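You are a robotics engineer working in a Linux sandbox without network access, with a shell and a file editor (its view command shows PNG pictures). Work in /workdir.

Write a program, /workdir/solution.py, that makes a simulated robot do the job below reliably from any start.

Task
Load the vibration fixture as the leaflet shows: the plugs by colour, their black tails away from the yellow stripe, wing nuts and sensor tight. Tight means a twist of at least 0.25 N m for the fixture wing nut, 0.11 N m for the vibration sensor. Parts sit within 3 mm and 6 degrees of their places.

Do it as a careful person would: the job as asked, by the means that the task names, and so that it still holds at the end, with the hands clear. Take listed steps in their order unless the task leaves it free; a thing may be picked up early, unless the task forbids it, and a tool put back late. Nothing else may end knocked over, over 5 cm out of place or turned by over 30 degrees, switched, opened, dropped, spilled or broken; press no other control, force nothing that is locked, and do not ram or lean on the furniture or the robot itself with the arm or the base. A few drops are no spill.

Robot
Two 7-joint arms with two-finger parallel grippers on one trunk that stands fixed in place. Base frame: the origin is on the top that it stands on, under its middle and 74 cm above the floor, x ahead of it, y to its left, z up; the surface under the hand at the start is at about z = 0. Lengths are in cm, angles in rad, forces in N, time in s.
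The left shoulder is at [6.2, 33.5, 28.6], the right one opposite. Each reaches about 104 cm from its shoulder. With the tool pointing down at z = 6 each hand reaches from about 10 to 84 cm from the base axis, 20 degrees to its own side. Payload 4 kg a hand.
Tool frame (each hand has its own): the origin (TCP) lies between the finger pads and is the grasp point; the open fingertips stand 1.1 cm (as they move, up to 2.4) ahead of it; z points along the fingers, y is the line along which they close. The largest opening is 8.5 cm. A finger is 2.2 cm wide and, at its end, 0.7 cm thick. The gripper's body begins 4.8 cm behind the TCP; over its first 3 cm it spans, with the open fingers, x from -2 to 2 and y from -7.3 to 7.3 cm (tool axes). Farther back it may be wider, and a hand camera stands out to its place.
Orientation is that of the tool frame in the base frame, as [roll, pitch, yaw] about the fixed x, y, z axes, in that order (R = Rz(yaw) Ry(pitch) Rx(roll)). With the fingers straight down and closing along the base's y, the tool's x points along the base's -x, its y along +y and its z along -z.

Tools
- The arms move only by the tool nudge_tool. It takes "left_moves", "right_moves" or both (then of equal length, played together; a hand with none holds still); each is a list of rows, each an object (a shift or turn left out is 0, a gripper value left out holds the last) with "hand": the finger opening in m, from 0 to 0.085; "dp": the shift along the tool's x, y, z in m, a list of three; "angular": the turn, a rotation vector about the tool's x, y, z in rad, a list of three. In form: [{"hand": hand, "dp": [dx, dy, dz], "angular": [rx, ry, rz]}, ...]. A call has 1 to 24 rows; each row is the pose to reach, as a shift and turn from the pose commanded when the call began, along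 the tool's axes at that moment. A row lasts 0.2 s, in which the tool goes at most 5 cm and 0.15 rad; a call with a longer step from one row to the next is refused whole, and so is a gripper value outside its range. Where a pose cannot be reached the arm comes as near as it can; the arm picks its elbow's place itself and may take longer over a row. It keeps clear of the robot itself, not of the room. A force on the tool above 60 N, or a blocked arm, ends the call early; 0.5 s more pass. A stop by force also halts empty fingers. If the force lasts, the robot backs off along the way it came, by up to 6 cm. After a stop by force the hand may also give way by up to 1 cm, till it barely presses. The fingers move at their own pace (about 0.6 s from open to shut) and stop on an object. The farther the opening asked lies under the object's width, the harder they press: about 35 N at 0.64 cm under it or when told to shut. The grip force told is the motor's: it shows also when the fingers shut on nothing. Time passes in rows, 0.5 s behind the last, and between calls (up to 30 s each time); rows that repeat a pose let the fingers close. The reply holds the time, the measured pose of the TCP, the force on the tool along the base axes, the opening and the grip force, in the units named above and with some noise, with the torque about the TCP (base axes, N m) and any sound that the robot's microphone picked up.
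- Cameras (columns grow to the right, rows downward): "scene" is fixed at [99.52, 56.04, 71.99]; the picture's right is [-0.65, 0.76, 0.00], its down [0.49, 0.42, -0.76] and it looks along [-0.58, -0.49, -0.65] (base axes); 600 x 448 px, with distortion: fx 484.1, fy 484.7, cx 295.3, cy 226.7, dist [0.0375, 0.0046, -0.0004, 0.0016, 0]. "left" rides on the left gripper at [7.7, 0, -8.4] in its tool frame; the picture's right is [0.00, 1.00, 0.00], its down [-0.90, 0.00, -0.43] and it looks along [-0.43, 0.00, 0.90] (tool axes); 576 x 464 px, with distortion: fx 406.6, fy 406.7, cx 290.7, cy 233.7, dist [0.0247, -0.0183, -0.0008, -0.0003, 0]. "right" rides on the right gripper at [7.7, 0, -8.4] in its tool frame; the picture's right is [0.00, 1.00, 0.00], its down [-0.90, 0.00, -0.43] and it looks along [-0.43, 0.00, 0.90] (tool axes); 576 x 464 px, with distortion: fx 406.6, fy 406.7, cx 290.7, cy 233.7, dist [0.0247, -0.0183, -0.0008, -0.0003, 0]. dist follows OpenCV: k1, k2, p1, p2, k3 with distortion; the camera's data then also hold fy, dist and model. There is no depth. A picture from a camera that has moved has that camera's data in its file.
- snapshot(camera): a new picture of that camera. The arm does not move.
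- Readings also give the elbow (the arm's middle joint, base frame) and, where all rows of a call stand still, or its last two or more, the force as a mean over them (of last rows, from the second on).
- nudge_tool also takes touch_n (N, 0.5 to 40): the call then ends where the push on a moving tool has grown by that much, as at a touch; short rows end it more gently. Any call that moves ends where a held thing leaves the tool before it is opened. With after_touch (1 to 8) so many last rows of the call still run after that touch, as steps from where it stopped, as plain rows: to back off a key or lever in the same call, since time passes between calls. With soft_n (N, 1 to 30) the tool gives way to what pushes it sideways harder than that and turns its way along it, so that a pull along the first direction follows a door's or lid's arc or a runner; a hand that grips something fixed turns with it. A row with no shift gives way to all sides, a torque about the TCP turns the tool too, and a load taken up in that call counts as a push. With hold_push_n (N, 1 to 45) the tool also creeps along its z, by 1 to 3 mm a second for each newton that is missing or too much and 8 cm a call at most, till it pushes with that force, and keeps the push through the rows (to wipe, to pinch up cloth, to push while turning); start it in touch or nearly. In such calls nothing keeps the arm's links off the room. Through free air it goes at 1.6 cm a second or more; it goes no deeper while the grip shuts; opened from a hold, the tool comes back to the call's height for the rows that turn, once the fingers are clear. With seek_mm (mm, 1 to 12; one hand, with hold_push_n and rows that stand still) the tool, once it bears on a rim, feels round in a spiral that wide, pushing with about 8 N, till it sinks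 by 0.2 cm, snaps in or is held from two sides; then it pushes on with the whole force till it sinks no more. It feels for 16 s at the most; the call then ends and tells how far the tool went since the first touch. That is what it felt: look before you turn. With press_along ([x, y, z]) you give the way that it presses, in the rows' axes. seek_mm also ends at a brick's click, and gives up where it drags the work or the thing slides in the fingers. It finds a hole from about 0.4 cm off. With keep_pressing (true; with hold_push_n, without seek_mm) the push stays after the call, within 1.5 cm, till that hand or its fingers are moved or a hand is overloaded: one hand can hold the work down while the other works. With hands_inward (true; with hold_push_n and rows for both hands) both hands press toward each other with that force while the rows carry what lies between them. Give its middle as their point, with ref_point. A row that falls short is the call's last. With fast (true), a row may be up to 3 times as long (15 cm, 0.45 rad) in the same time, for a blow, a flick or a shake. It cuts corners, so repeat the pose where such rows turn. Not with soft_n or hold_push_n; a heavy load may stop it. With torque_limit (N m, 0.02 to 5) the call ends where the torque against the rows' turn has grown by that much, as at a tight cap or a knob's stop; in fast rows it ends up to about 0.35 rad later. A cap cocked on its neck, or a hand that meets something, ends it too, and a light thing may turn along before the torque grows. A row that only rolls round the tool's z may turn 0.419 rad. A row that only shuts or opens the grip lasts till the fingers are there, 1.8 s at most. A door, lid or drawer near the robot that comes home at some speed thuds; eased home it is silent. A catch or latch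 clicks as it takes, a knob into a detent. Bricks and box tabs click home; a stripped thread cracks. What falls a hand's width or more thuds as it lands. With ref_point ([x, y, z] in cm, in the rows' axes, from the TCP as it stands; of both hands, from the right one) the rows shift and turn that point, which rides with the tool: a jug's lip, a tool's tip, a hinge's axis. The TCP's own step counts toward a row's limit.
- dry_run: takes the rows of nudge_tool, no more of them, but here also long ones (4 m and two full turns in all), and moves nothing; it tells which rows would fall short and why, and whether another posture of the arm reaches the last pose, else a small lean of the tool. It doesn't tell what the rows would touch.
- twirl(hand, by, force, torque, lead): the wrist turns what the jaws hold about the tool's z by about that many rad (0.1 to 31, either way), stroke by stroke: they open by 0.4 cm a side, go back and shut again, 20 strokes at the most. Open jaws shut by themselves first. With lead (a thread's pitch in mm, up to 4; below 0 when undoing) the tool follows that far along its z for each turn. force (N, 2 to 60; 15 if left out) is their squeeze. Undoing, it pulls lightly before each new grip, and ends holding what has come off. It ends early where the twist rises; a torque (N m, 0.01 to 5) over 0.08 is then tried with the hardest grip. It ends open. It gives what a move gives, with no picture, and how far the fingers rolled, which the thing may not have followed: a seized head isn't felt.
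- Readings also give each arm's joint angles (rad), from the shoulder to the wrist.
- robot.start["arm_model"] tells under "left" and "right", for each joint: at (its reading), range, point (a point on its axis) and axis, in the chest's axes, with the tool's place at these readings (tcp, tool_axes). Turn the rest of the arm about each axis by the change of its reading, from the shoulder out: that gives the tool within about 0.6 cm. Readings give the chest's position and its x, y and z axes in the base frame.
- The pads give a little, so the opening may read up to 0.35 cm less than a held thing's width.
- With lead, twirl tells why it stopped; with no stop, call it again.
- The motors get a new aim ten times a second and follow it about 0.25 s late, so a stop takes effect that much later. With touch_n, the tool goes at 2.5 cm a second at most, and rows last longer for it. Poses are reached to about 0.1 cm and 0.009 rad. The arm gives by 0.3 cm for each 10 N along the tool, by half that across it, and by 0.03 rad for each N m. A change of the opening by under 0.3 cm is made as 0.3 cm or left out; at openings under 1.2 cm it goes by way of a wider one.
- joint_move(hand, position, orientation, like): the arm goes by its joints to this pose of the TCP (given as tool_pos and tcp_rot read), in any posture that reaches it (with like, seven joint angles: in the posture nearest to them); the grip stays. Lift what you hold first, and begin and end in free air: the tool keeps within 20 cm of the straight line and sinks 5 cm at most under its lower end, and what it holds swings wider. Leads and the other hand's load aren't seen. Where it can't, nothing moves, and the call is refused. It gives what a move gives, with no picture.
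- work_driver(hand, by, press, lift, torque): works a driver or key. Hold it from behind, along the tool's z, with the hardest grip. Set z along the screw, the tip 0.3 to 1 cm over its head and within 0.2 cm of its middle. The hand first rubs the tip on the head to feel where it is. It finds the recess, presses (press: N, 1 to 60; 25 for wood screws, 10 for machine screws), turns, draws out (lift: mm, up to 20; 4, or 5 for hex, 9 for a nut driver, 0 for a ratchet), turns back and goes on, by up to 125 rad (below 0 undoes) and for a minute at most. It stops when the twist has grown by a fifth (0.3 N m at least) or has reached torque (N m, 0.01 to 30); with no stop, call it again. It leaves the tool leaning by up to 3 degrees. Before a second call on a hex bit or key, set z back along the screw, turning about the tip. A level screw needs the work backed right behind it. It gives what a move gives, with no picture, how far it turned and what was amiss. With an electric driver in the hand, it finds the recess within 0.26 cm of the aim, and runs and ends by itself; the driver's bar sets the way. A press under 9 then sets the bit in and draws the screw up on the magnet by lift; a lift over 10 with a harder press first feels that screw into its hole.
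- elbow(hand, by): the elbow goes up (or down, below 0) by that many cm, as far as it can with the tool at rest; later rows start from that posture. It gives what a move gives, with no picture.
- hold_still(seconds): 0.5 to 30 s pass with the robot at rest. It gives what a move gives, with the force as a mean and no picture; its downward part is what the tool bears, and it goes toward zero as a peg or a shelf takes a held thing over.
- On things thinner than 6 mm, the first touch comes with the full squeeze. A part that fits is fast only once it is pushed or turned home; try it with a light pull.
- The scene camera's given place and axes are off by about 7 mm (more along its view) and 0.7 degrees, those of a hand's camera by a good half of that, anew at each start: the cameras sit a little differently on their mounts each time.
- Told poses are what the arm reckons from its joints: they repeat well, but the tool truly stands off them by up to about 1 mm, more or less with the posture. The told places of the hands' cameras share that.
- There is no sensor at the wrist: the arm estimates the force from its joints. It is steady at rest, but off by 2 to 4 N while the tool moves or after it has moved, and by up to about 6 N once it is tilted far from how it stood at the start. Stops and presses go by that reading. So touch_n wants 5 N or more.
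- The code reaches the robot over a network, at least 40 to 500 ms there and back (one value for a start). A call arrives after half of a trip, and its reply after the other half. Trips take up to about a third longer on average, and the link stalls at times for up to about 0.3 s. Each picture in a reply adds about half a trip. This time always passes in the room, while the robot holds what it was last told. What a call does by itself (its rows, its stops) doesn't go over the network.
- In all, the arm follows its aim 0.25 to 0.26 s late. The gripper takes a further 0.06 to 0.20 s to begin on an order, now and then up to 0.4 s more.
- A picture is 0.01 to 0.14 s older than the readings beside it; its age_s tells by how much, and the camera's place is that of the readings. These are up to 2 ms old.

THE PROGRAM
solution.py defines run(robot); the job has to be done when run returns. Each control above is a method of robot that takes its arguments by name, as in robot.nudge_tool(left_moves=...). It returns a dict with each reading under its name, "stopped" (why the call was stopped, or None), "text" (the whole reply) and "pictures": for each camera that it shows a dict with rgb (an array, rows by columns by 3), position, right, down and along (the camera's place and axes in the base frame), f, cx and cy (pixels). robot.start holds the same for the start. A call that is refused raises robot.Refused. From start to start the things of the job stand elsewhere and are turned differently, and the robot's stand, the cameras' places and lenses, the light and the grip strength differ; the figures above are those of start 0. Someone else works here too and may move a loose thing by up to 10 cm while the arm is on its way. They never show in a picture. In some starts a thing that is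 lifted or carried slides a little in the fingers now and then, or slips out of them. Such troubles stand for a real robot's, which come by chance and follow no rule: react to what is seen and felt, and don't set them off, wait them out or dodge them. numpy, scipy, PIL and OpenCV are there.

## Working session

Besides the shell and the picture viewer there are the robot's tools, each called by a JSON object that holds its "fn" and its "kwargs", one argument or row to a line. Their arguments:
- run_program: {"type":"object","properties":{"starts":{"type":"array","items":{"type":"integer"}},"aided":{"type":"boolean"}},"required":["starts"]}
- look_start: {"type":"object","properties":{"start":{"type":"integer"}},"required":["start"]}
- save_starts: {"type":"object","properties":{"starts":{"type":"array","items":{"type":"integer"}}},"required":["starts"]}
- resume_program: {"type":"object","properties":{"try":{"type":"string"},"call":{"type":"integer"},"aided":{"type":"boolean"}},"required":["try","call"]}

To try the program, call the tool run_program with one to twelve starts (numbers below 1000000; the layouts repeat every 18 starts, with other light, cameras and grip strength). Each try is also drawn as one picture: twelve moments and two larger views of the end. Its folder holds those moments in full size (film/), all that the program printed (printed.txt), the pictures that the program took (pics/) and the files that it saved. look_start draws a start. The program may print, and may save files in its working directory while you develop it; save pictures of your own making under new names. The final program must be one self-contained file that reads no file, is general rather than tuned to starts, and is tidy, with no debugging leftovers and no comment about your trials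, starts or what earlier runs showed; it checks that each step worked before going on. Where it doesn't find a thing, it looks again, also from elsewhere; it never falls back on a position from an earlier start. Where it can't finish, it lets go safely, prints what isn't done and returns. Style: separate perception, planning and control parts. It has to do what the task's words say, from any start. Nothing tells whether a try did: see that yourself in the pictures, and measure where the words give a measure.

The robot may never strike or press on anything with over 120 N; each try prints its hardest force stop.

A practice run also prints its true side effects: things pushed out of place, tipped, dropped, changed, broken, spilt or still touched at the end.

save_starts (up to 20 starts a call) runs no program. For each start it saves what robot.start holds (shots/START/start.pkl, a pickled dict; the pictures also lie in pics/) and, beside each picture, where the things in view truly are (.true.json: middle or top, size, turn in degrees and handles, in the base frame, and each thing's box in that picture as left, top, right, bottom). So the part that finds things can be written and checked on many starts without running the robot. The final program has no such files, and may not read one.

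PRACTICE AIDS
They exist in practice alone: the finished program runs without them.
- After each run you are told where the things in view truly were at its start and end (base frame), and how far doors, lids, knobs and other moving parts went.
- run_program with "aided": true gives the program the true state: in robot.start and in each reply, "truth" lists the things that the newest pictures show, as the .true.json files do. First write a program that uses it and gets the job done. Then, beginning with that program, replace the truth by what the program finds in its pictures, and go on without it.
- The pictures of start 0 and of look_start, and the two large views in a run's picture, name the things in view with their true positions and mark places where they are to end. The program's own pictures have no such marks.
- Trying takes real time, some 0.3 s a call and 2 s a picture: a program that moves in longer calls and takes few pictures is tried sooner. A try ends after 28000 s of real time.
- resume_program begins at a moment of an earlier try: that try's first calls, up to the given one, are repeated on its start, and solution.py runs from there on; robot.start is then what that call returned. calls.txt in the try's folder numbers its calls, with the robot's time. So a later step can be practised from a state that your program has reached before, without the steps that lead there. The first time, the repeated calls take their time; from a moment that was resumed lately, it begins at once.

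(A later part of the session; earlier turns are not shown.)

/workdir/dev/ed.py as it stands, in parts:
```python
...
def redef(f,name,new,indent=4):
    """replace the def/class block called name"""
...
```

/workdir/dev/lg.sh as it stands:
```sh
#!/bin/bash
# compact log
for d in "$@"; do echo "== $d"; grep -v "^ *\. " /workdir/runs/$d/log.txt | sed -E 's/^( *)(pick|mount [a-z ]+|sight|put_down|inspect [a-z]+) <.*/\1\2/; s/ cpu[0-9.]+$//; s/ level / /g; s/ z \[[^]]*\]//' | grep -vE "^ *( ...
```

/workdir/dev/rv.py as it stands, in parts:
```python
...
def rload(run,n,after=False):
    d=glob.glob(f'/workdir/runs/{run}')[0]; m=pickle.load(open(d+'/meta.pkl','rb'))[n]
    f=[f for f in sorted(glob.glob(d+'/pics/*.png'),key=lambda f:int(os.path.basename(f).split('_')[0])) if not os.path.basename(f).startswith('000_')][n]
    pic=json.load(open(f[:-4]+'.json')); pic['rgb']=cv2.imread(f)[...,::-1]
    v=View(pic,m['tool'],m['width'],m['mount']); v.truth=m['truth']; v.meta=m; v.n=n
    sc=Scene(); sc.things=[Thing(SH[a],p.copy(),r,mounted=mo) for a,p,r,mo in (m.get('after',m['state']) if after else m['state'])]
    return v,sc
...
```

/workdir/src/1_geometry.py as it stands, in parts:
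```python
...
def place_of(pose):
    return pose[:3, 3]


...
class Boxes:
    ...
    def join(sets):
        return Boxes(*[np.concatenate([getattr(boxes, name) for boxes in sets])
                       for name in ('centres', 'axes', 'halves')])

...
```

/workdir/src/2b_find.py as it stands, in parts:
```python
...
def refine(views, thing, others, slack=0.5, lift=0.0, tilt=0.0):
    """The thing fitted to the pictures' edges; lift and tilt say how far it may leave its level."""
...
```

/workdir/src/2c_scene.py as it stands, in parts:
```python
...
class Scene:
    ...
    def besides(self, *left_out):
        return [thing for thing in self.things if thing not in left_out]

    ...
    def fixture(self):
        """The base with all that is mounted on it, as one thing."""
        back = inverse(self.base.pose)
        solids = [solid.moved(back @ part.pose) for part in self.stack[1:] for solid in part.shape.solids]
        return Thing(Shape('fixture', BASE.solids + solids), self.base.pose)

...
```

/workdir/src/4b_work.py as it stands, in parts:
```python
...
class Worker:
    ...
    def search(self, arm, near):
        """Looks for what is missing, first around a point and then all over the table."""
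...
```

View /workdir/pics/m.png

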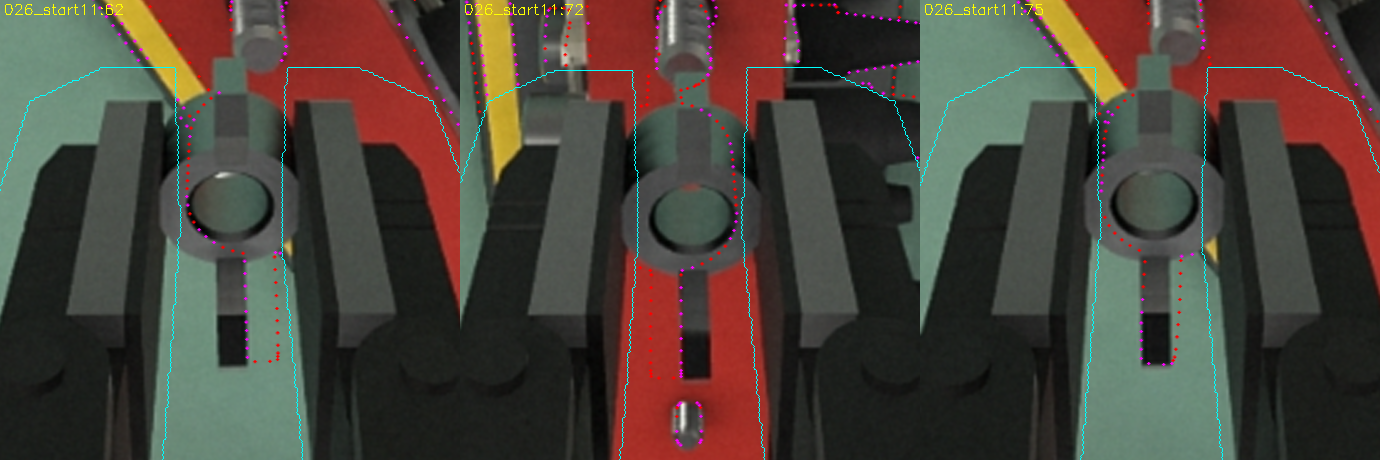

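```bash
cd /workdir; awk 'NR<500' runs/026_start11/log.txt | grep "^ *\. " | tail -32 | sed -E 's/ w .* q \[[^]]*\]//' | cut -c1-200; cat > /tmp/e.py <<'E'
import re,sys,glob,numpy as np
for d in sorted(glob.glob('/workdir/runs/026*')):
    E=[]
    for l in open(d+'/log.txt'):
        m=re.search(r'\. ([\d.]+) nudge (\w) .*q \[[^]]*\]  e (\[[^]]*\]) (\[[^]]*\])',l)
        if m and 'touch_n' not in l: E.append((float(m[1]),m[2],eval(m[3]),eval(m[4])))
    print(d)
    for s in 'lr':
        A=np.array([e[2]+e[3] for e in E if e[1]==s])
        if len(A)>20: print(s,len(A),' '.join(str(np.round(np.median(c,0)[:3]*100).astype(int).tolist()).replace(' ','') for c in np.array_split(A,12)), 'rot',np.round(np.median(A[-30:,3:],0)))
E
python /tmp/e.py
```

```text
    . 524.4 nudge l 1  [20.82, -21.4, 10.53]  e [-0.37, 0.07, -0.09] [1.0, -2.0, -1.0]
    . 525.8 nudge l 3  [20.84, -21.3, 9.88]  e [-0.35, 0.17, -0.14] [1.0, -2.0, -1.0]
    . 526.7 nudge l 1  [20.93, -21.48, 10.48]  e [-0.33, 0.07, -0.14] [1.0, -2.0, -2.0]
    . 528.0 nudge l 3  [20.94, -21.38, 9.86]  e [-0.32, 0.17, -0.16] [1.0, -2.0, -2.0]
    . 529.4 nudge l 3 {'touch_n': 5.0} [20.91, -21.46, 8.71]  e [-0.35, 0.09, 0.14] [3.0, -2.0, -4.0]
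  . 531.1 nudge l 2 h3.0  [20.9, -21.44, 8.71]  e [-0.36, 0.11, 0.14] [2.0, -0.0, -4.0]
  . 532.4 nudge l 2  [20.85, -21.45, 15.49]  e [-0.41, 0.1, -0.08] [2.0, -2.0, -2.0]
    . 533.3 nudge l 1  [20.84, -21.41, 15.43]  e [-0.42, 0.14, -0.14] [2.0, -1.0, -2.0]
. 540.2 nudge l 24 h4.5  [42.06, 4.48, 14.76]  e [-0.26, 0.03, -0.06] [5.0, -1.0, -1.0]
. 542.9 nudge l 10 h4.5  [50.09, 14.25, 10.55]  e [-0.13, 0.05, 0.01] [0.0, -4.0, -2.0]
  . 543.8 nudge l 1  [50.05, 14.22, 10.54]  e [-0.17, 0.02, -0.0] [-1.0, -7.0, -4.0]
  . 545.8 nudge l 2 h4.5  [50.67, 14.4, 5.84]  e [-0.17, 0.02, 0.03] [0.0, -5.0, -3.0]
  . 548.0 nudge l 7 {'touch_n': 6.0} [51.18, 14.63, 2.69]  e [-0.17, 0.05, 0.03] [-1.0, -7.0, -3.0]
  . 550.0 nudge l 2 h0.0  [51.15, 14.57, 2.69]  e [-0.2, -0.01, 0.03] [-0.0, -3.0, -3.0]
  . 551.2 nudge l 2  [51.17, 14.6, 5.69]  e [-0.18, 0.02, 0.03] [1.0, -3.0, -5.0]
    . 556.7 nudge l 24  [20.61, -16.18, 19.55]  e [-0.43, 0.05, -0.14] [3.0, -0.0, -7.0]
    . 557.9 nudge l 2  [20.71, -16.12, 15.58]  e [-0.33, 0.11, -0.11] [2.0, 1.0, -6.0]
    . 558.8 nudge l 1  [20.7, -16.13, 15.56]  e [-0.34, 0.1, -0.13] [3.0, -0.0, -6.0]
    . 561.5 nudge l 4  [20.55, -16.1, 14.4]  e [-0.38, 0.08, -0.12] [0.0, -5.0, -6.0]
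    . 562.4 nudge l 1  [20.83, -16.07, 15.04]  e [-0.36, 0.17, -0.08] [0.0, -5.0, -10.0]
    . 563.7 nudge l 3  [20.82, -16.13, 14.31]  e [-0.37, 0.11, -0.21] [-1.0, -3.0, -1.0]
    . 564.6 nudge l 1  [20.92, -16.14, 14.99]  e [-0.34, 0.14, -0.13] [-1.0, -3.0, 2.0]
    . 566.0 nudge l 3  [20.91, -16.22, 14.42]  e [-0.35, 0.06, -0.1] [-1.0, -3.0, 2.0]
    . 568.4 nudge l 8 {'touch_n': 6.0} [20.87, -16.17, 11.31] row 8 (left hand): TOUCH e [-0.39, 0.11, 0.69] [-1.0, -3.0, 2.0]
  . 569.8 nudge l 2 h4.5  [20.88, -16.18, 11.32]  e [-0.38, 0.1, 0.01] [-1.0, -3.0, -6.0]
  . 570.9 nudge l 2  [20.89, -16.18, 18.35]  e [-0.37, 0.1, 0.04] [-3.0, -4.0, -6.0]
    . 571.8 nudge l 1  [20.9, -16.18, 18.27]  e [-0.36, 0.1, -0.04] [-1.0, -3.0, -6.0]
. 579.2 nudge l 24 h3.3  [43.13, -15.51, 11.21]  e [-0.24, 0.04, 0.02] [3.0, -4.0, 1.0]
. 580.3 nudge l 2 h3.3  [44.86, -15.47, 10.62]  e [-0.35, 0.02, 0.02] [0.0, 1.0, -7.0]
  . 581.2 nudge l 1  [44.82, -15.5, 10.67]  e [-0.39, -0.01, 0.07] [0.0, 1.0, -9.0]
  . 582.5 nudge l 1  [48.14, -17.57, 10.62]  e [-0.48, 0.02, 0.02] [4.0, 2.0, -9.0]
  . 583.4 nudge l 1  [48.24, -17.54, 10.63]  e [-0.38, 0.05, 0.03] [-0.0, -0.0, -8.0]
/workdir/runs/026_start0
l 269 [-1,0,-1] [1,-2,-1] [-2,-8,0] [-8,-6,3] [-11,-9,-3] [-19,-5,-3] [-24,6,0] [-24,14,0] [-2,2,0] [2,-1,2] [7,4,-6] [-18,-2,-4] rot [ 1.  3. -2.]
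r 334 [-1,1,1] [-4,6,1] [2,5,-1] [4,5,-1] [-6,-4,-12] [-1,1,-2] [-6,-10,0] [-18,-12,-2] [-24,-14,-3] [-34,8,0] [-1,-2,-1] [13,-9,-1] rot [-2. -3. -1.]
/workdir/runs/026_start11
l 522 [-2,2,-1] [-34,5,-2] [-34,7,-1] [-33,6,-1] [-32,2,0] [-30,1,3] [-24,19,1] [-25,13,-1] [-25,12,1] [-21,10,0] [-25,2,1] [-35,-1,-2] rot [ 1. -2. 11.]
r 138 [-1,0,0] [-2,0,0] [-10,4,1] [-20,-3,3] [-28,-2,5] [-16,-2,6] [-12,3,-1] [-14,5,1] [-3,6,1] [-11,-1,2] [-19,4,11] [-19,1,7] rot [2. 0. 4.]
/workdir/runs/026_start14
l 289 [0,2,1] [6,-4,2] [2,-2,2] [12,0,-2] [25,0,5] [24,4,2] [38,8,6] [36,9,6] [34,7,3] [4,2,4] [4,2,1] [-11,4,-2] rot [-1. -2.  4.]
r 330 [0,0,-1] [-15,6,8] [-22,8,2] [-19,8,-3] [-21,16,8] [6,0,4] [-7,2,2] [-9,-6,-2] [-3,-6,1] [0,-1,-2] [-6,1,-3] [-15,-3,0] rot [-1. -3. -3.]
/workdir/runs/026_start3
l 122 [-1,-2,-1] [3,-1,0] [2,0,1] [0,2,2] [0,-2,1] [-4,0,2] [-4,2,0] [-4,0,2] [-5,-1,4] [-6,1,4] [-8,1,6] [-10,1,6] rot [ 1.  0. -1.]
r 23 [-3,-2,1] [-2,4,0] [2,4,0] [-1,0,2] [-2,0,-2] [2,-1,-2] [-1,2,1] [-1,0,2] [-2,-2,-2] [4,-4,-2] [2,-3,2] [-6,-4,-1] rot [0. 1. 1.]
/workdir/runs/026_start4
l 618 [-1,-1,-2] [-13,-1,-1] [-15,6,-2] [1,1,-1] [-8,37,-1] [0,0,4] [11,9,0] [13,6,1] [19,3,2] [2,-2,0] [0,-4,-1] [12,3,2] rot [ 3. -7.  2.]
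r 327 [-1,1,-1] [0,0,2] [-2,3,1] [-2,2,1] [4,3,1] [5,3,1] [-15,2,-7] [-18,0,2] [-16,1,0] [-16,4,2] [11,0,-1] [7,1,5] rot [-1. -2. -1.]
/workdir/runs/026_start8
l 477 [0,-2,1] [1,7,-1] [1,6,-1] [3,9,0] [-2,16,-2] [-1,11,-2] [-4,13,-2] [5,7,-3] [0,6,-4] [1,6,-7] [6,2,4] [4,-3,2] rot [0. 0. 2.]
r 77 [-1,-1,-1] [-1,1,2] [-3,-4,0] [-4,-8,-3] [0,-6,4] [-2,-4,3] [-3,-2,-4] [-8,-2,-4] [-20,0,-2] [-21,2,0] [-6,-1,-2] [-3,-1,-2] rot [2. 1. 5.]
```

```bash
cd /workdir; W=190 dev/lg.sh 026_start14 | grep -vE "track_fixture.*True|recognise.*True|slide_on|lay_in|track_part.*True|take_stock" | sed -E 's/next_transfer \[[^]]*\] -> \[//' | head -90
```

```text
== 026_start14
lower saddle,<T right <saddle [33.12, 21.79, 1.78] yaw 91.2 s0.98/0.99> grip [2.3, 0.0, 0.17, 0.0, 4.57] to [19.5, -3.3, 1.4] seat st0.0 c1.9>] 
lower saddle,<T right <saddle [33.01, 21.83, 1.78] yaw 91.4 s0.90/0.62> grip [2.3, 0.0, 0.17, 0.0, 4.57] to [19.5, -3.3, 1.4] seat st0.0 c1.2>] 
mount lower saddle
    track_held v22 <saddle [19.38, -3.5, 14.72] yaw 174.2 s0.90/0.80> -> True  d[0.09, 0.14, -0.02] r[-0.0, -0.6, 0.4] sup0.80 TRUE [19.4, -3.4, 14.7] yaw -6.0 tilt 0
  check_seat lower saddle right <saddle [19.6, -3.45, 3.18] yaw 174.1 s0.90/0.80> 0
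lower blue plug,<T left <blue plug [11.89, -22.58, 1.4] yaw 146.8 s0.81/0.89> grip [2.26, 0.0, 0.0, 0.0, 1.79] to [24.1,
withdraw left
withdraw left
withdraw left
withdraw left
lower blue plug,<T left <blue plug [11.89, -22.58, 1.4] yaw 146.8 s0.81/0.89> grip [2.26, 3.14, -0.0, 0.0, 1.79] to [24.
withdraw left
withdraw left
withdraw left
withdraw left
lower blue plug,<T left <blue plug [11.89, -22.58, 1.4] yaw 146.8 s0.81/0.89> grip [2.26, 0.0, 0.0, 0.0, 1.79] to [24.1,
withdraw left
withdraw left
withdraw left
withdraw left
lower blue plug,<T left <blue plug [11.89, -22.58, 1.4] yaw 146.8 s0.81/0.89> grip [2.26, 0.0, 0.0, 0.3, 1.79] to [24.1,
lower blue plug,<T left <blue plug [12.13, -22.31, 1.4] yaw 147.1 s0.91/0.95> grip [2.26, 0.0, 0.0, 0.3, 1.79] to [24.1,
mount lower blue plug
    track_held v25 <blue plug [23.94, -5.15, 7.22] yaw -96.8 s0.91/0.91> -> True  d[-0.03, 0.0, 0.05] r[-0.0, 0.7, -0.8] sup0.91 TRUE [24.0, -5.3, 7.2] yaw 173.0 tilt 1
  check_seat lower blue plug left <blue plug [24.03, -4.92, 3.6] yaw -96.1 s0.91/0.91> 0
lower orange plug,<T left <orange plug [26.4, -30.46, 1.4] yaw 19.1 s0.77/0.95> grip [2.26, 0.0, 0.0, 0.0, 1.79] to [19.5, -3.2, 3.6] se
lower orange plug,<T left <orange plug [26.27, -30.42, 1.4] yaw 19.0 s0.85/0.82> grip [2.26, 0.0, 0.0, 0.0, 1.79] to [19.5, -3.2, 3.6] s
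  !! Slipped the orange plug slipped out of the fingers
search left [26.33, -30.39, 4.31]
lower orange plug,<T left <orange plug [26.87, -28.82, 1.4] yaw 19.7 s0.79/0.66> grip [2.26, 0.0, 0.0, 0.0, 1.79] to [19.5, -3.2, 3.6] s
lower orange plug,<T left <orange plug [26.73, -28.97, 1.4] yaw 19.6 s0.85/0.83> grip [2.26, 0.0, 0.0, 0.0, 1.79] to [19.5, -3.2, 3.6] s
mount lower orange plug
    track_held v30 <orange plug [19.48, -4.43, 7.15] yaw -96.2 s0.85/0.91> -> True  d[-0.02, 0.05, 0.07] r[0.0, 0.4, -0.0] sup0.91 TRUE [19.5, -4.6, 7.1] yaw 174.0 tilt 45
  check_seat lower orange plug left <orange plug [19.42, -4.42, 3.6] yaw -96.1 s0.85/0.91> 0
lower grey plug,<T right <grey plug [42.26, -27.25, 1.4] yaw -19.8 s0.80/0.85> grip [2.26, 3.14, -0.0, 0.3, 1.79] to [15.0, -2.7, 3.6] seat st0.0 c3.3>] 
lower grey plug,<T right <grey plug [42.24, -27.24, 1.4] yaw -19.8 s0.80/0.64> grip [2.26, 3.14, -0.0, 0.3, 1.79] to [15.0, -2.7, 3.6] seat st0.0 c2.3>] 
mount lower grey plug
    track_held v33 <grey plug [14.63, -3.98, 7.34] yaw -96.8 s0.80/0.85> -> True  d[0.08, 0.01, 0.06] r[-0.0, -0.3, -0.7] sup0.85 TRUE [14.8, -3.9, 7.2] yaw 173.0 tilt 0
  check_seat lower grey plug right <grey plug [14.74, -4.13, 3.6] yaw -95.9 s0.80/0.85> 0
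upper saddle,<T right <saddle [23.74, 15.4, 1.78] yaw 93.6 s0.94/0.90> grip [2.3, 0.0, 0.17, 0.0, 4.57] to [19.7, -3.4, 5.0] seat st0.0 c1.0>] 
upper saddle,<T right <saddle [23.66, 15.48, 1.78] yaw 93.8 s0.85/0.54> grip [2.3, 0.0, 0.17, 0.0, 4.57] to [19.7, -3.4, 5.0] seat st0.0 c0.3>] 
mount upper saddle
    track_held v36 <saddle [19.49, -3.39, 14.41] yaw 173.7 s0.85/0.42> -> True  d[0.17, 0.02, -0.55] r[0.0, -4.7, -0.4] sup0.42 TRUE [19.4, -3.6, 14.9] yaw 174.0 tilt 0
    track_fixture v36 -> False  d[0.0, 0.0, 0.0] r[0.0, 0.0, 0.0] sup0.36 TRUE [19.6, -3.4, 5.7] yaw 174.0 tilt 0
    track_held v38 <saddle [19.36, -3.4, 15.01] yaw 173.5 s0.85/0.37> -> False  d[-0.06, 0.0, 0.07] r[-0.0, -1.1, -0.4] sup0.37 TRUE [19.1, -3.6, 15.4] yaw 174.0 tilt 4
    !! Trouble the saddle is not seen in the fingers
  !! Trouble the saddle is not seen in the fingers
put_down
upper saddle,<T right <saddle [23.66, 15.48, 1.78] yaw 93.8 s0.85/0.37> grip [2.3, 0.0, 0.0, 0.0, 4.57] to [19.4, -3.4, 5.0] seat st0.0 c0.8>] 
upper saddle,<T right <saddle [23.12, 15.51, 1.78] yaw 94.5 s0.90/0.69> grip [2.3, 0.0, 0.0, 0.0, 4.57] to [19.4, -3.4, 5.0] seat st0.0 c0.7>] 
mount upper saddle
    track_held v40 <saddle [19.65, -3.43, 15.02] yaw -6.1 s0.90/0.34> -> False  d[0.33, 0.02, 0.3] r[-0.0, 0.7, -0.4] sup0.34 TRUE [19.4, -3.2, 14.4] yaw -6.0 tilt 4
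    !! Trouble the saddle is not seen in the fingers
  !! Trouble the saddle is not seen in the fingers
put_down
upper saddle,<T right <saddle [23.12, 15.51, 1.78] yaw 94.5 s0.90/0.34> grip [2.3, 0.0, 0.17, 0.0, 4.57] to [19.4, -3.4, 5.0] seat st0.0 c0.5>] 
upper saddle,<T right <saddle [22.49, 15.63, 1.78] yaw 94.3 s0.90/0.75> grip [2.3, 0.0, 0.17, 0.0, 4.57] to [19.4, -3.4, 5.0] seat st0.0 c0.4>] 
mount upper saddle
    track_held v42 <saddle [19.2, -3.39, 14.19] yaw 173.6 s0.90/0.38> -> False  d[0.16, 0.02, -0.52] r[0.1, -5.0, -0.5] sup0.38 TRUE [19.1, -3.6, 14.7] yaw 174.0 tilt 0
    !! Trouble the saddle is not seen in the fingers
  !! Trouble the saddle is not seen in the fingers
put_down
upper saddle,<T right <saddle [22.49, 15.63, 1.78] yaw 94.3 s0.90/0.38> grip [2.3, 0.0, 0.0, 0.0, 4.57] to [19.4, -3.4, 5.0] seat st0.0 c0.9>] 
upper saddle,<T right <saddle [21.89, 15.72, 1.78] yaw 94.9 s0.89/0.65> grip [2.3, 0.0, 0.0, 0.0, 4.57] to [19.4, -3.4, 5.0] seat st0.0 c0.7>] 
mount upper saddle
    track_held v44 <saddle [19.36, -3.36, 14.6] yaw -4.6 s0.89/0.59> -> True  d[0.08, 0.02, -0.15] r[0.1, -1.0, 1.5] sup0.59 TRUE [19.4, -3.2, 14.8] yaw -6.0 tilt 0
    track_held v45 <saddle [19.41, -3.31, 15.09] yaw -5.9 s0.89/0.74> -> True  d[0.0, 0.08, 0.34] r[0.1, 4.0, -0.4] sup0.74 TRUE [19.4, -3.2, 15.1] yaw -7.0 tilt 5
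  check_seat upper saddle right <saddle [19.46, -3.46, 6.78] yaw -5.6 s0.89/0.74> 1
upper grey plug,<T left <grey plug [19.72, -41.2, 1.4] yaw -80.9 s0.72/0.80> grip [2.6, 0.0, 0.25, 0.0, 1.79] to [24.1, 
upper grey plug,<T left <grey plug [19.67, -40.85, 1.4] yaw -81.3 s0.82/0.67> grip [2.6, 0.0, 0.25, 0.0, 1.79] to [24.1,
mount upper grey plug
    track_held v48 <grey plug [24.14, -5.22, 10.68] yaw -96.3 s0.82/0.26> -> False  d[0.02, 0.02, 0.01] r[0.0, 0.0, -0.1] sup0.26 TRUE [24.3, -5.4, 10.7] yaw 177.0 tilt 0
    !! Trouble the grey plug is not seen in the fingers
  !! Trouble the grey plug is not seen in the fingers
put_down
upper grey plug,<T left <grey plug [19.67, -40.85, 1.4] yaw -81.3 s0.82/0.26> grip [2.6, 0.0, 0.25, -0.3, 1.79] to [24.1
upper grey plug,<T left <grey plug [20.13, -40.8, 1.4] yaw -79.3 s0.77/0.54> grip [2.6, 0.0, 0.25, -0.3, 1.79] to [24.1,
mount upper grey plug
    track_held v50 <grey plug [24.12, -5.25, 10.74] yaw -96.5 s0.77/0.02> -> False  d[0.0, -0.0, -0.0] r[-0.0, -0.0, 0.0] sup0.02 TRUE [24.6, -5.3, 10.9] yaw 172.0 tilt 4
    !! Trouble the grey plug is not seen in the fingers
  !! Trouble the grey plug is not seen in the fingers
put_down
upper grey plug,<T left <grey plug [20.13, -40.8, 1.4] yaw -79.3 s0.77/0.02> grip [2.6, 0.0, 0.25, 0.0, 1.79] to [24.1, 
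upper grey plug,<T left <grey plug [20.7, -40.68, 1.4] yaw -82.3 s0.80/0.60> grip [2.6, 0.0, 0.25, 0.0, 1.79] to [24.1, 
mount upper grey plug
    track_held v52 <grey plug [24.21, -5.3, 10.79] yaw -96.9 s0.80/0.19> -> False  d[0.01, 0.06, 0.03] r[0.1, 0.3, -0.5] sup0.19 TRUE [24.3, -5.5, 10.8] yaw 176.0 tilt 1
    !! Trouble the grey plug is not seen in the fingers
  !! Trouble the grey plug is not seen in the fingers
put_down
```

```bash
cd /workdir; ls dev; ls runs | tr '\n' ' '; du -sh runs; cat dev/ed.py; cat build.sh; grep -l take_stock dev/*.py
```

```text
cal1.py
colstat.py
dbg1.py
dim_base.py
dim_pad.py
dim_parts.py
dim_plug2.py
dims.py
ed.py
explib.py
flt.sh
gather.py
harness.py
held.py
kin0.py
lg.sh
mont.py
mounts.pkl
mounts2.pkl
mounts3.pkl
pk.py
plan1.py
plan2.py
plan3.py
plan4.py
plan5.py
pv.py
rolllib.py
rv.py
surv1.py
t1.py
t2.py
t3.py
t4.py
t5.py
t6.py
t7.py
t8.py
t9.py
topview.py
trunk.py
trunk2.py
trunk3.py
zoom.py
002_start1 003_start0 004_start0 005_start0 006_start0 007_start0 008_start0 009_start0 010_start0 011_start0 012_start0 013_start0 014_start0 015_start0 016_start10 016_start13 016_start16 016_start2 016_start4 016_start8 017_start10 017_start2 017_start7 017_start9 018_start2 018_start3 018_start7 019_start2 019_start3 019_start7 020_start0 020_start1 020_start11 020_start12 020_start14 020_start15 020_start16 020_start2 020_start3 020_start4 020_start5 020_start9 021_start0 023_start0 023_start14 023_start8 024_start0 024_start14 024_start3 024_start8 025_start0 025_start14 025_start3 025_start8 026_start0 026_start11 026_start14 026_start3 026_start4 026_start8 z.png 1.7G	runs
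def sub(f,a,b):
    f='/workdir/src/'+f if '/' not in f else f
    s=open(f).read(); assert s.count(a)==1,(f,a,s.count(a)); open(f,'w').write(s.replace(a,b))
def redef(f,name,new,indent=4):
    """replace the def/class block called name"""
    import re
    f='/workdir/src/'+f; L=open(f).read().split('\n'); pad=' '*indent
    i=[k for k,l in enumerate(L) if re.match(pad+r'(def|class) '+name+r'\b',l)]; assert len(i)==1,(name,i); i=i[0]
    j=i+1
    while j<len(L) and (not L[j].strip() or L[j].startswith(pad+' ')): j+=1
    while not L[j-1].strip(): j-=1
    L[i:j]=new.strip('\n').split('\n') if new.strip() else []; open(f,'w').write('\n'.join(L))
#!/bin/bash
cd /workdir
python - "$1" <<'P'
import glob,sys
text='\n\n\n'.join(open(f).read().strip('\n') for f in sorted(glob.glob('src/*.py')))+'\n'
if sys.argv[1]!='final': text+=open('dev/harness.py').read()
compile(text,'solution.py','exec'); open('solution.py','w').write(text); print(text.count('\n'),'lines')
P
dev/harness.py
```

```bash
cd /workdir; cat > /tmp/p.py <<'E'
exec(open('/workdir/dev/ed.py').read())
redef('1_geometry.py','inverse','''
def inverse(pose):
    return np.linalg.inv(pose)
''',0)
E
python /tmp/p.py; cat > /tmp/a.py <<'E'
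exec(open('/workdir/dev/rv.py').read().split("if __name__")[0])
import re
for run in '025_start0 025_start8 025_start3 026_start11'.split():
    L=open(f'/workdir/runs/{run}/log.txt').read()
    for n in list(map(int,re.findall(r'track_fixture v(\d+)',L)))[:26:2]:
        v,sc=rload(run,n,True); F=sc.fixture(); O=sc.besides(*sc.stack)
        a=refine([v],F,O,0.25); b=refine([v],F,O,0.25,0.1)
        print(run,n,v.meta['side'][0],len(sc.stack),f'{a.support:.2f} {b.support:.2f}',np.round(place_of(a.pose),2),np.round(place_of(b.pose)-place_of(a.pose),2))
E
python /tmp/a.py
```

```text
025_start0 22 l 1 1.00 1.00 [44.91 12.59 -0.  ] [ 0. -0.  0.]
025_start0 31 r 2 0.62 0.73 [44.94 12.65  0.  ] [ 0.01 -0.    0.08]
025_start0 33 r 2 0.71 0.83 [44.96 12.64  0.  ] [-0.01 -0.    0.08]
025_start0 36 r 3 0.51 0.50 [44.97 12.65  0.  ] [-0.01 -0.    0.03]
025_start0 38 r 3 0.66 0.65 [44.98 12.59  0.  ] [ 0.    0.   -0.02]
025_start0 40 r 3 0.48 0.52 [44.94 12.65  0.  ] [ 0.01 -0.    0.06]
025_start0 45 l 4 0.62 0.62 [44.9  12.53  0.  ] [-0. -0. -0.]
025_start0 48 l 5 0.72 0.73 [44.87 12.56  0.  ] [-0.    0.    0.01]
025_start0 57 l 6 0.66 0.68 [44.81 12.49  0.  ] [-0.    0.01  0.02]
025_start0 67 l 7 0.66 0.64 [44.78 12.59  0.  ] [ 0.    0.   -0.01]
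025_start0 70 l 8 0.74 0.74 [44.83 12.53  0.  ] [0.01 0.02 0.04]
025_start0 73 r 9 0.67 0.75 [44.92 12.59  0.  ] [-0.01  0.01  0.07]
025_start0 79 l 10 0.70 0.71 [44.73 12.61 -0.  ] [-0.   -0.   -0.01]
025_start8 22 l 1 0.88 0.88 [48.07 16.33  0.  ] [0.01 0.   0.06]
025_start8 25 l 2 0.92 0.84 [48.02 16.33 -0.  ] [-0.02  0.   -0.02]
025_start8 28 l 3 0.83 0.84 [48.03 16.31 -0.  ] [ 0.   -0.    0.01]
025_start8 31 r 4 0.73 0.74 [48.01 16.45 -0.  ] [-0.   -0.    0.01]
025_start8 33 r 4 0.76 0.76 [47.99 16.45 -0.  ] [ 0. -0. -0.]
025_start8 36 l 5 0.83 0.85 [48.02 16.29 -0.  ] [0.01 0.   0.03]
025_start8 38 l 5 0.83 0.82 [48.04 16.32 -0.  ] [0.01 0.   0.03]
025_start8 47 l 6 0.63 0.62 [48.01 16.3  -0.  ] [ 0.01 -0.    0.02]
025_start8 50 r 7 0.86 0.86 [48.   16.42  0.  ] [-0.   -0.    0.02]
025_start8 58 r 8 0.68 0.68 [48.01 16.42 -0.  ] [0. 0. 0.]
025_start8 61 r 9 0.52 0.57 [47.92 16.42 -0.  ] [ 0.   -0.    0.03]
025_start3 24 l 1 0.75 0.75 [51.8   7.52 -0.  ] [ 0.   -0.   -0.05]
025_start3 27 r 2 0.70 0.78 [51.91  7.5   0.  ] [-0.    0.01  0.07]
025_start3 29 r 2 0.70 0.82 [51.94  7.48  0.  ] [ 0.   -0.    0.05]
025_start3 34 r 2 0.76 0.86 [51.94  7.49  0.  ] [-0.01  0.01  0.09]
025_start3 36 r 2 0.73 0.77 [51.9  7.5  0. ] [0.   0.02 0.08]
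025_start3 47 l 3 0.62 0.69 [51.82  7.47  0.  ] [-0.    0.01  0.07]
025_start3 76 r 4 0.69 0.72 [52.01  7.51  0.  ] [-0.    0.    0.02]
025_start3 78 r 4 0.71 0.73 [52.02  7.5   0.  ] [-0.    0.    0.01]
026_start11 22 l 1 1.00 1.00 [ 22.19 -15.1   -0.  ] [ 0. -0.  0.]
026_start11 25 l 2 0.90 0.90 [ 22.18 -15.02   0.  ] [-0.  0. -0.]
026_start11 28 l 3 0.63 0.77 [ 22.18 -15.01   0.  ] [-0.01 -0.07  0.08]
026_start11 31 r 4 0.69 0.78 [ 22.37 -15.09   0.  ] [-0.01 -0.01  0.12]
026_start11 41 r 5 0.50 0.50 [ 22.31 -15.09   0.  ] [-0.    0.    0.01]
026_start11 44 r 6 0.68 0.69 [ 22.26 -15.14   0.  ] [0.   0.   0.05]
026_start11 49 r 7 0.55 0.53 [ 22.3  -15.04   0.  ] [-0.   -0.05  0.07]
026_start11 55 l 8 0.44 0.60 [ 22.39 -15.02   0.  ] [-0.02 -0.01  0.09]
026_start11 58 l 9 0.86 0.85 [ 22.34 -14.98   0.  ] [-0.    0.   -0.03]
026_start11 62 l 10 0.64 0.60 [ 22.21 -15.07   0.  ] [0.03 0.02 0.06]
026_start11 64 l 10 0.66 0.64 [ 22.22 -15.08   0.  ] [0.03 0.01 0.05]
026_start11 66 l 10 0.66 0.61 [ 22.23 -15.1    0.  ] [0.03 0.02 0.05]
026_start11 68 l 10 0.67 0.63 [ 22.2  -15.11   0.  ] [0.04 0.02 0.06]
```

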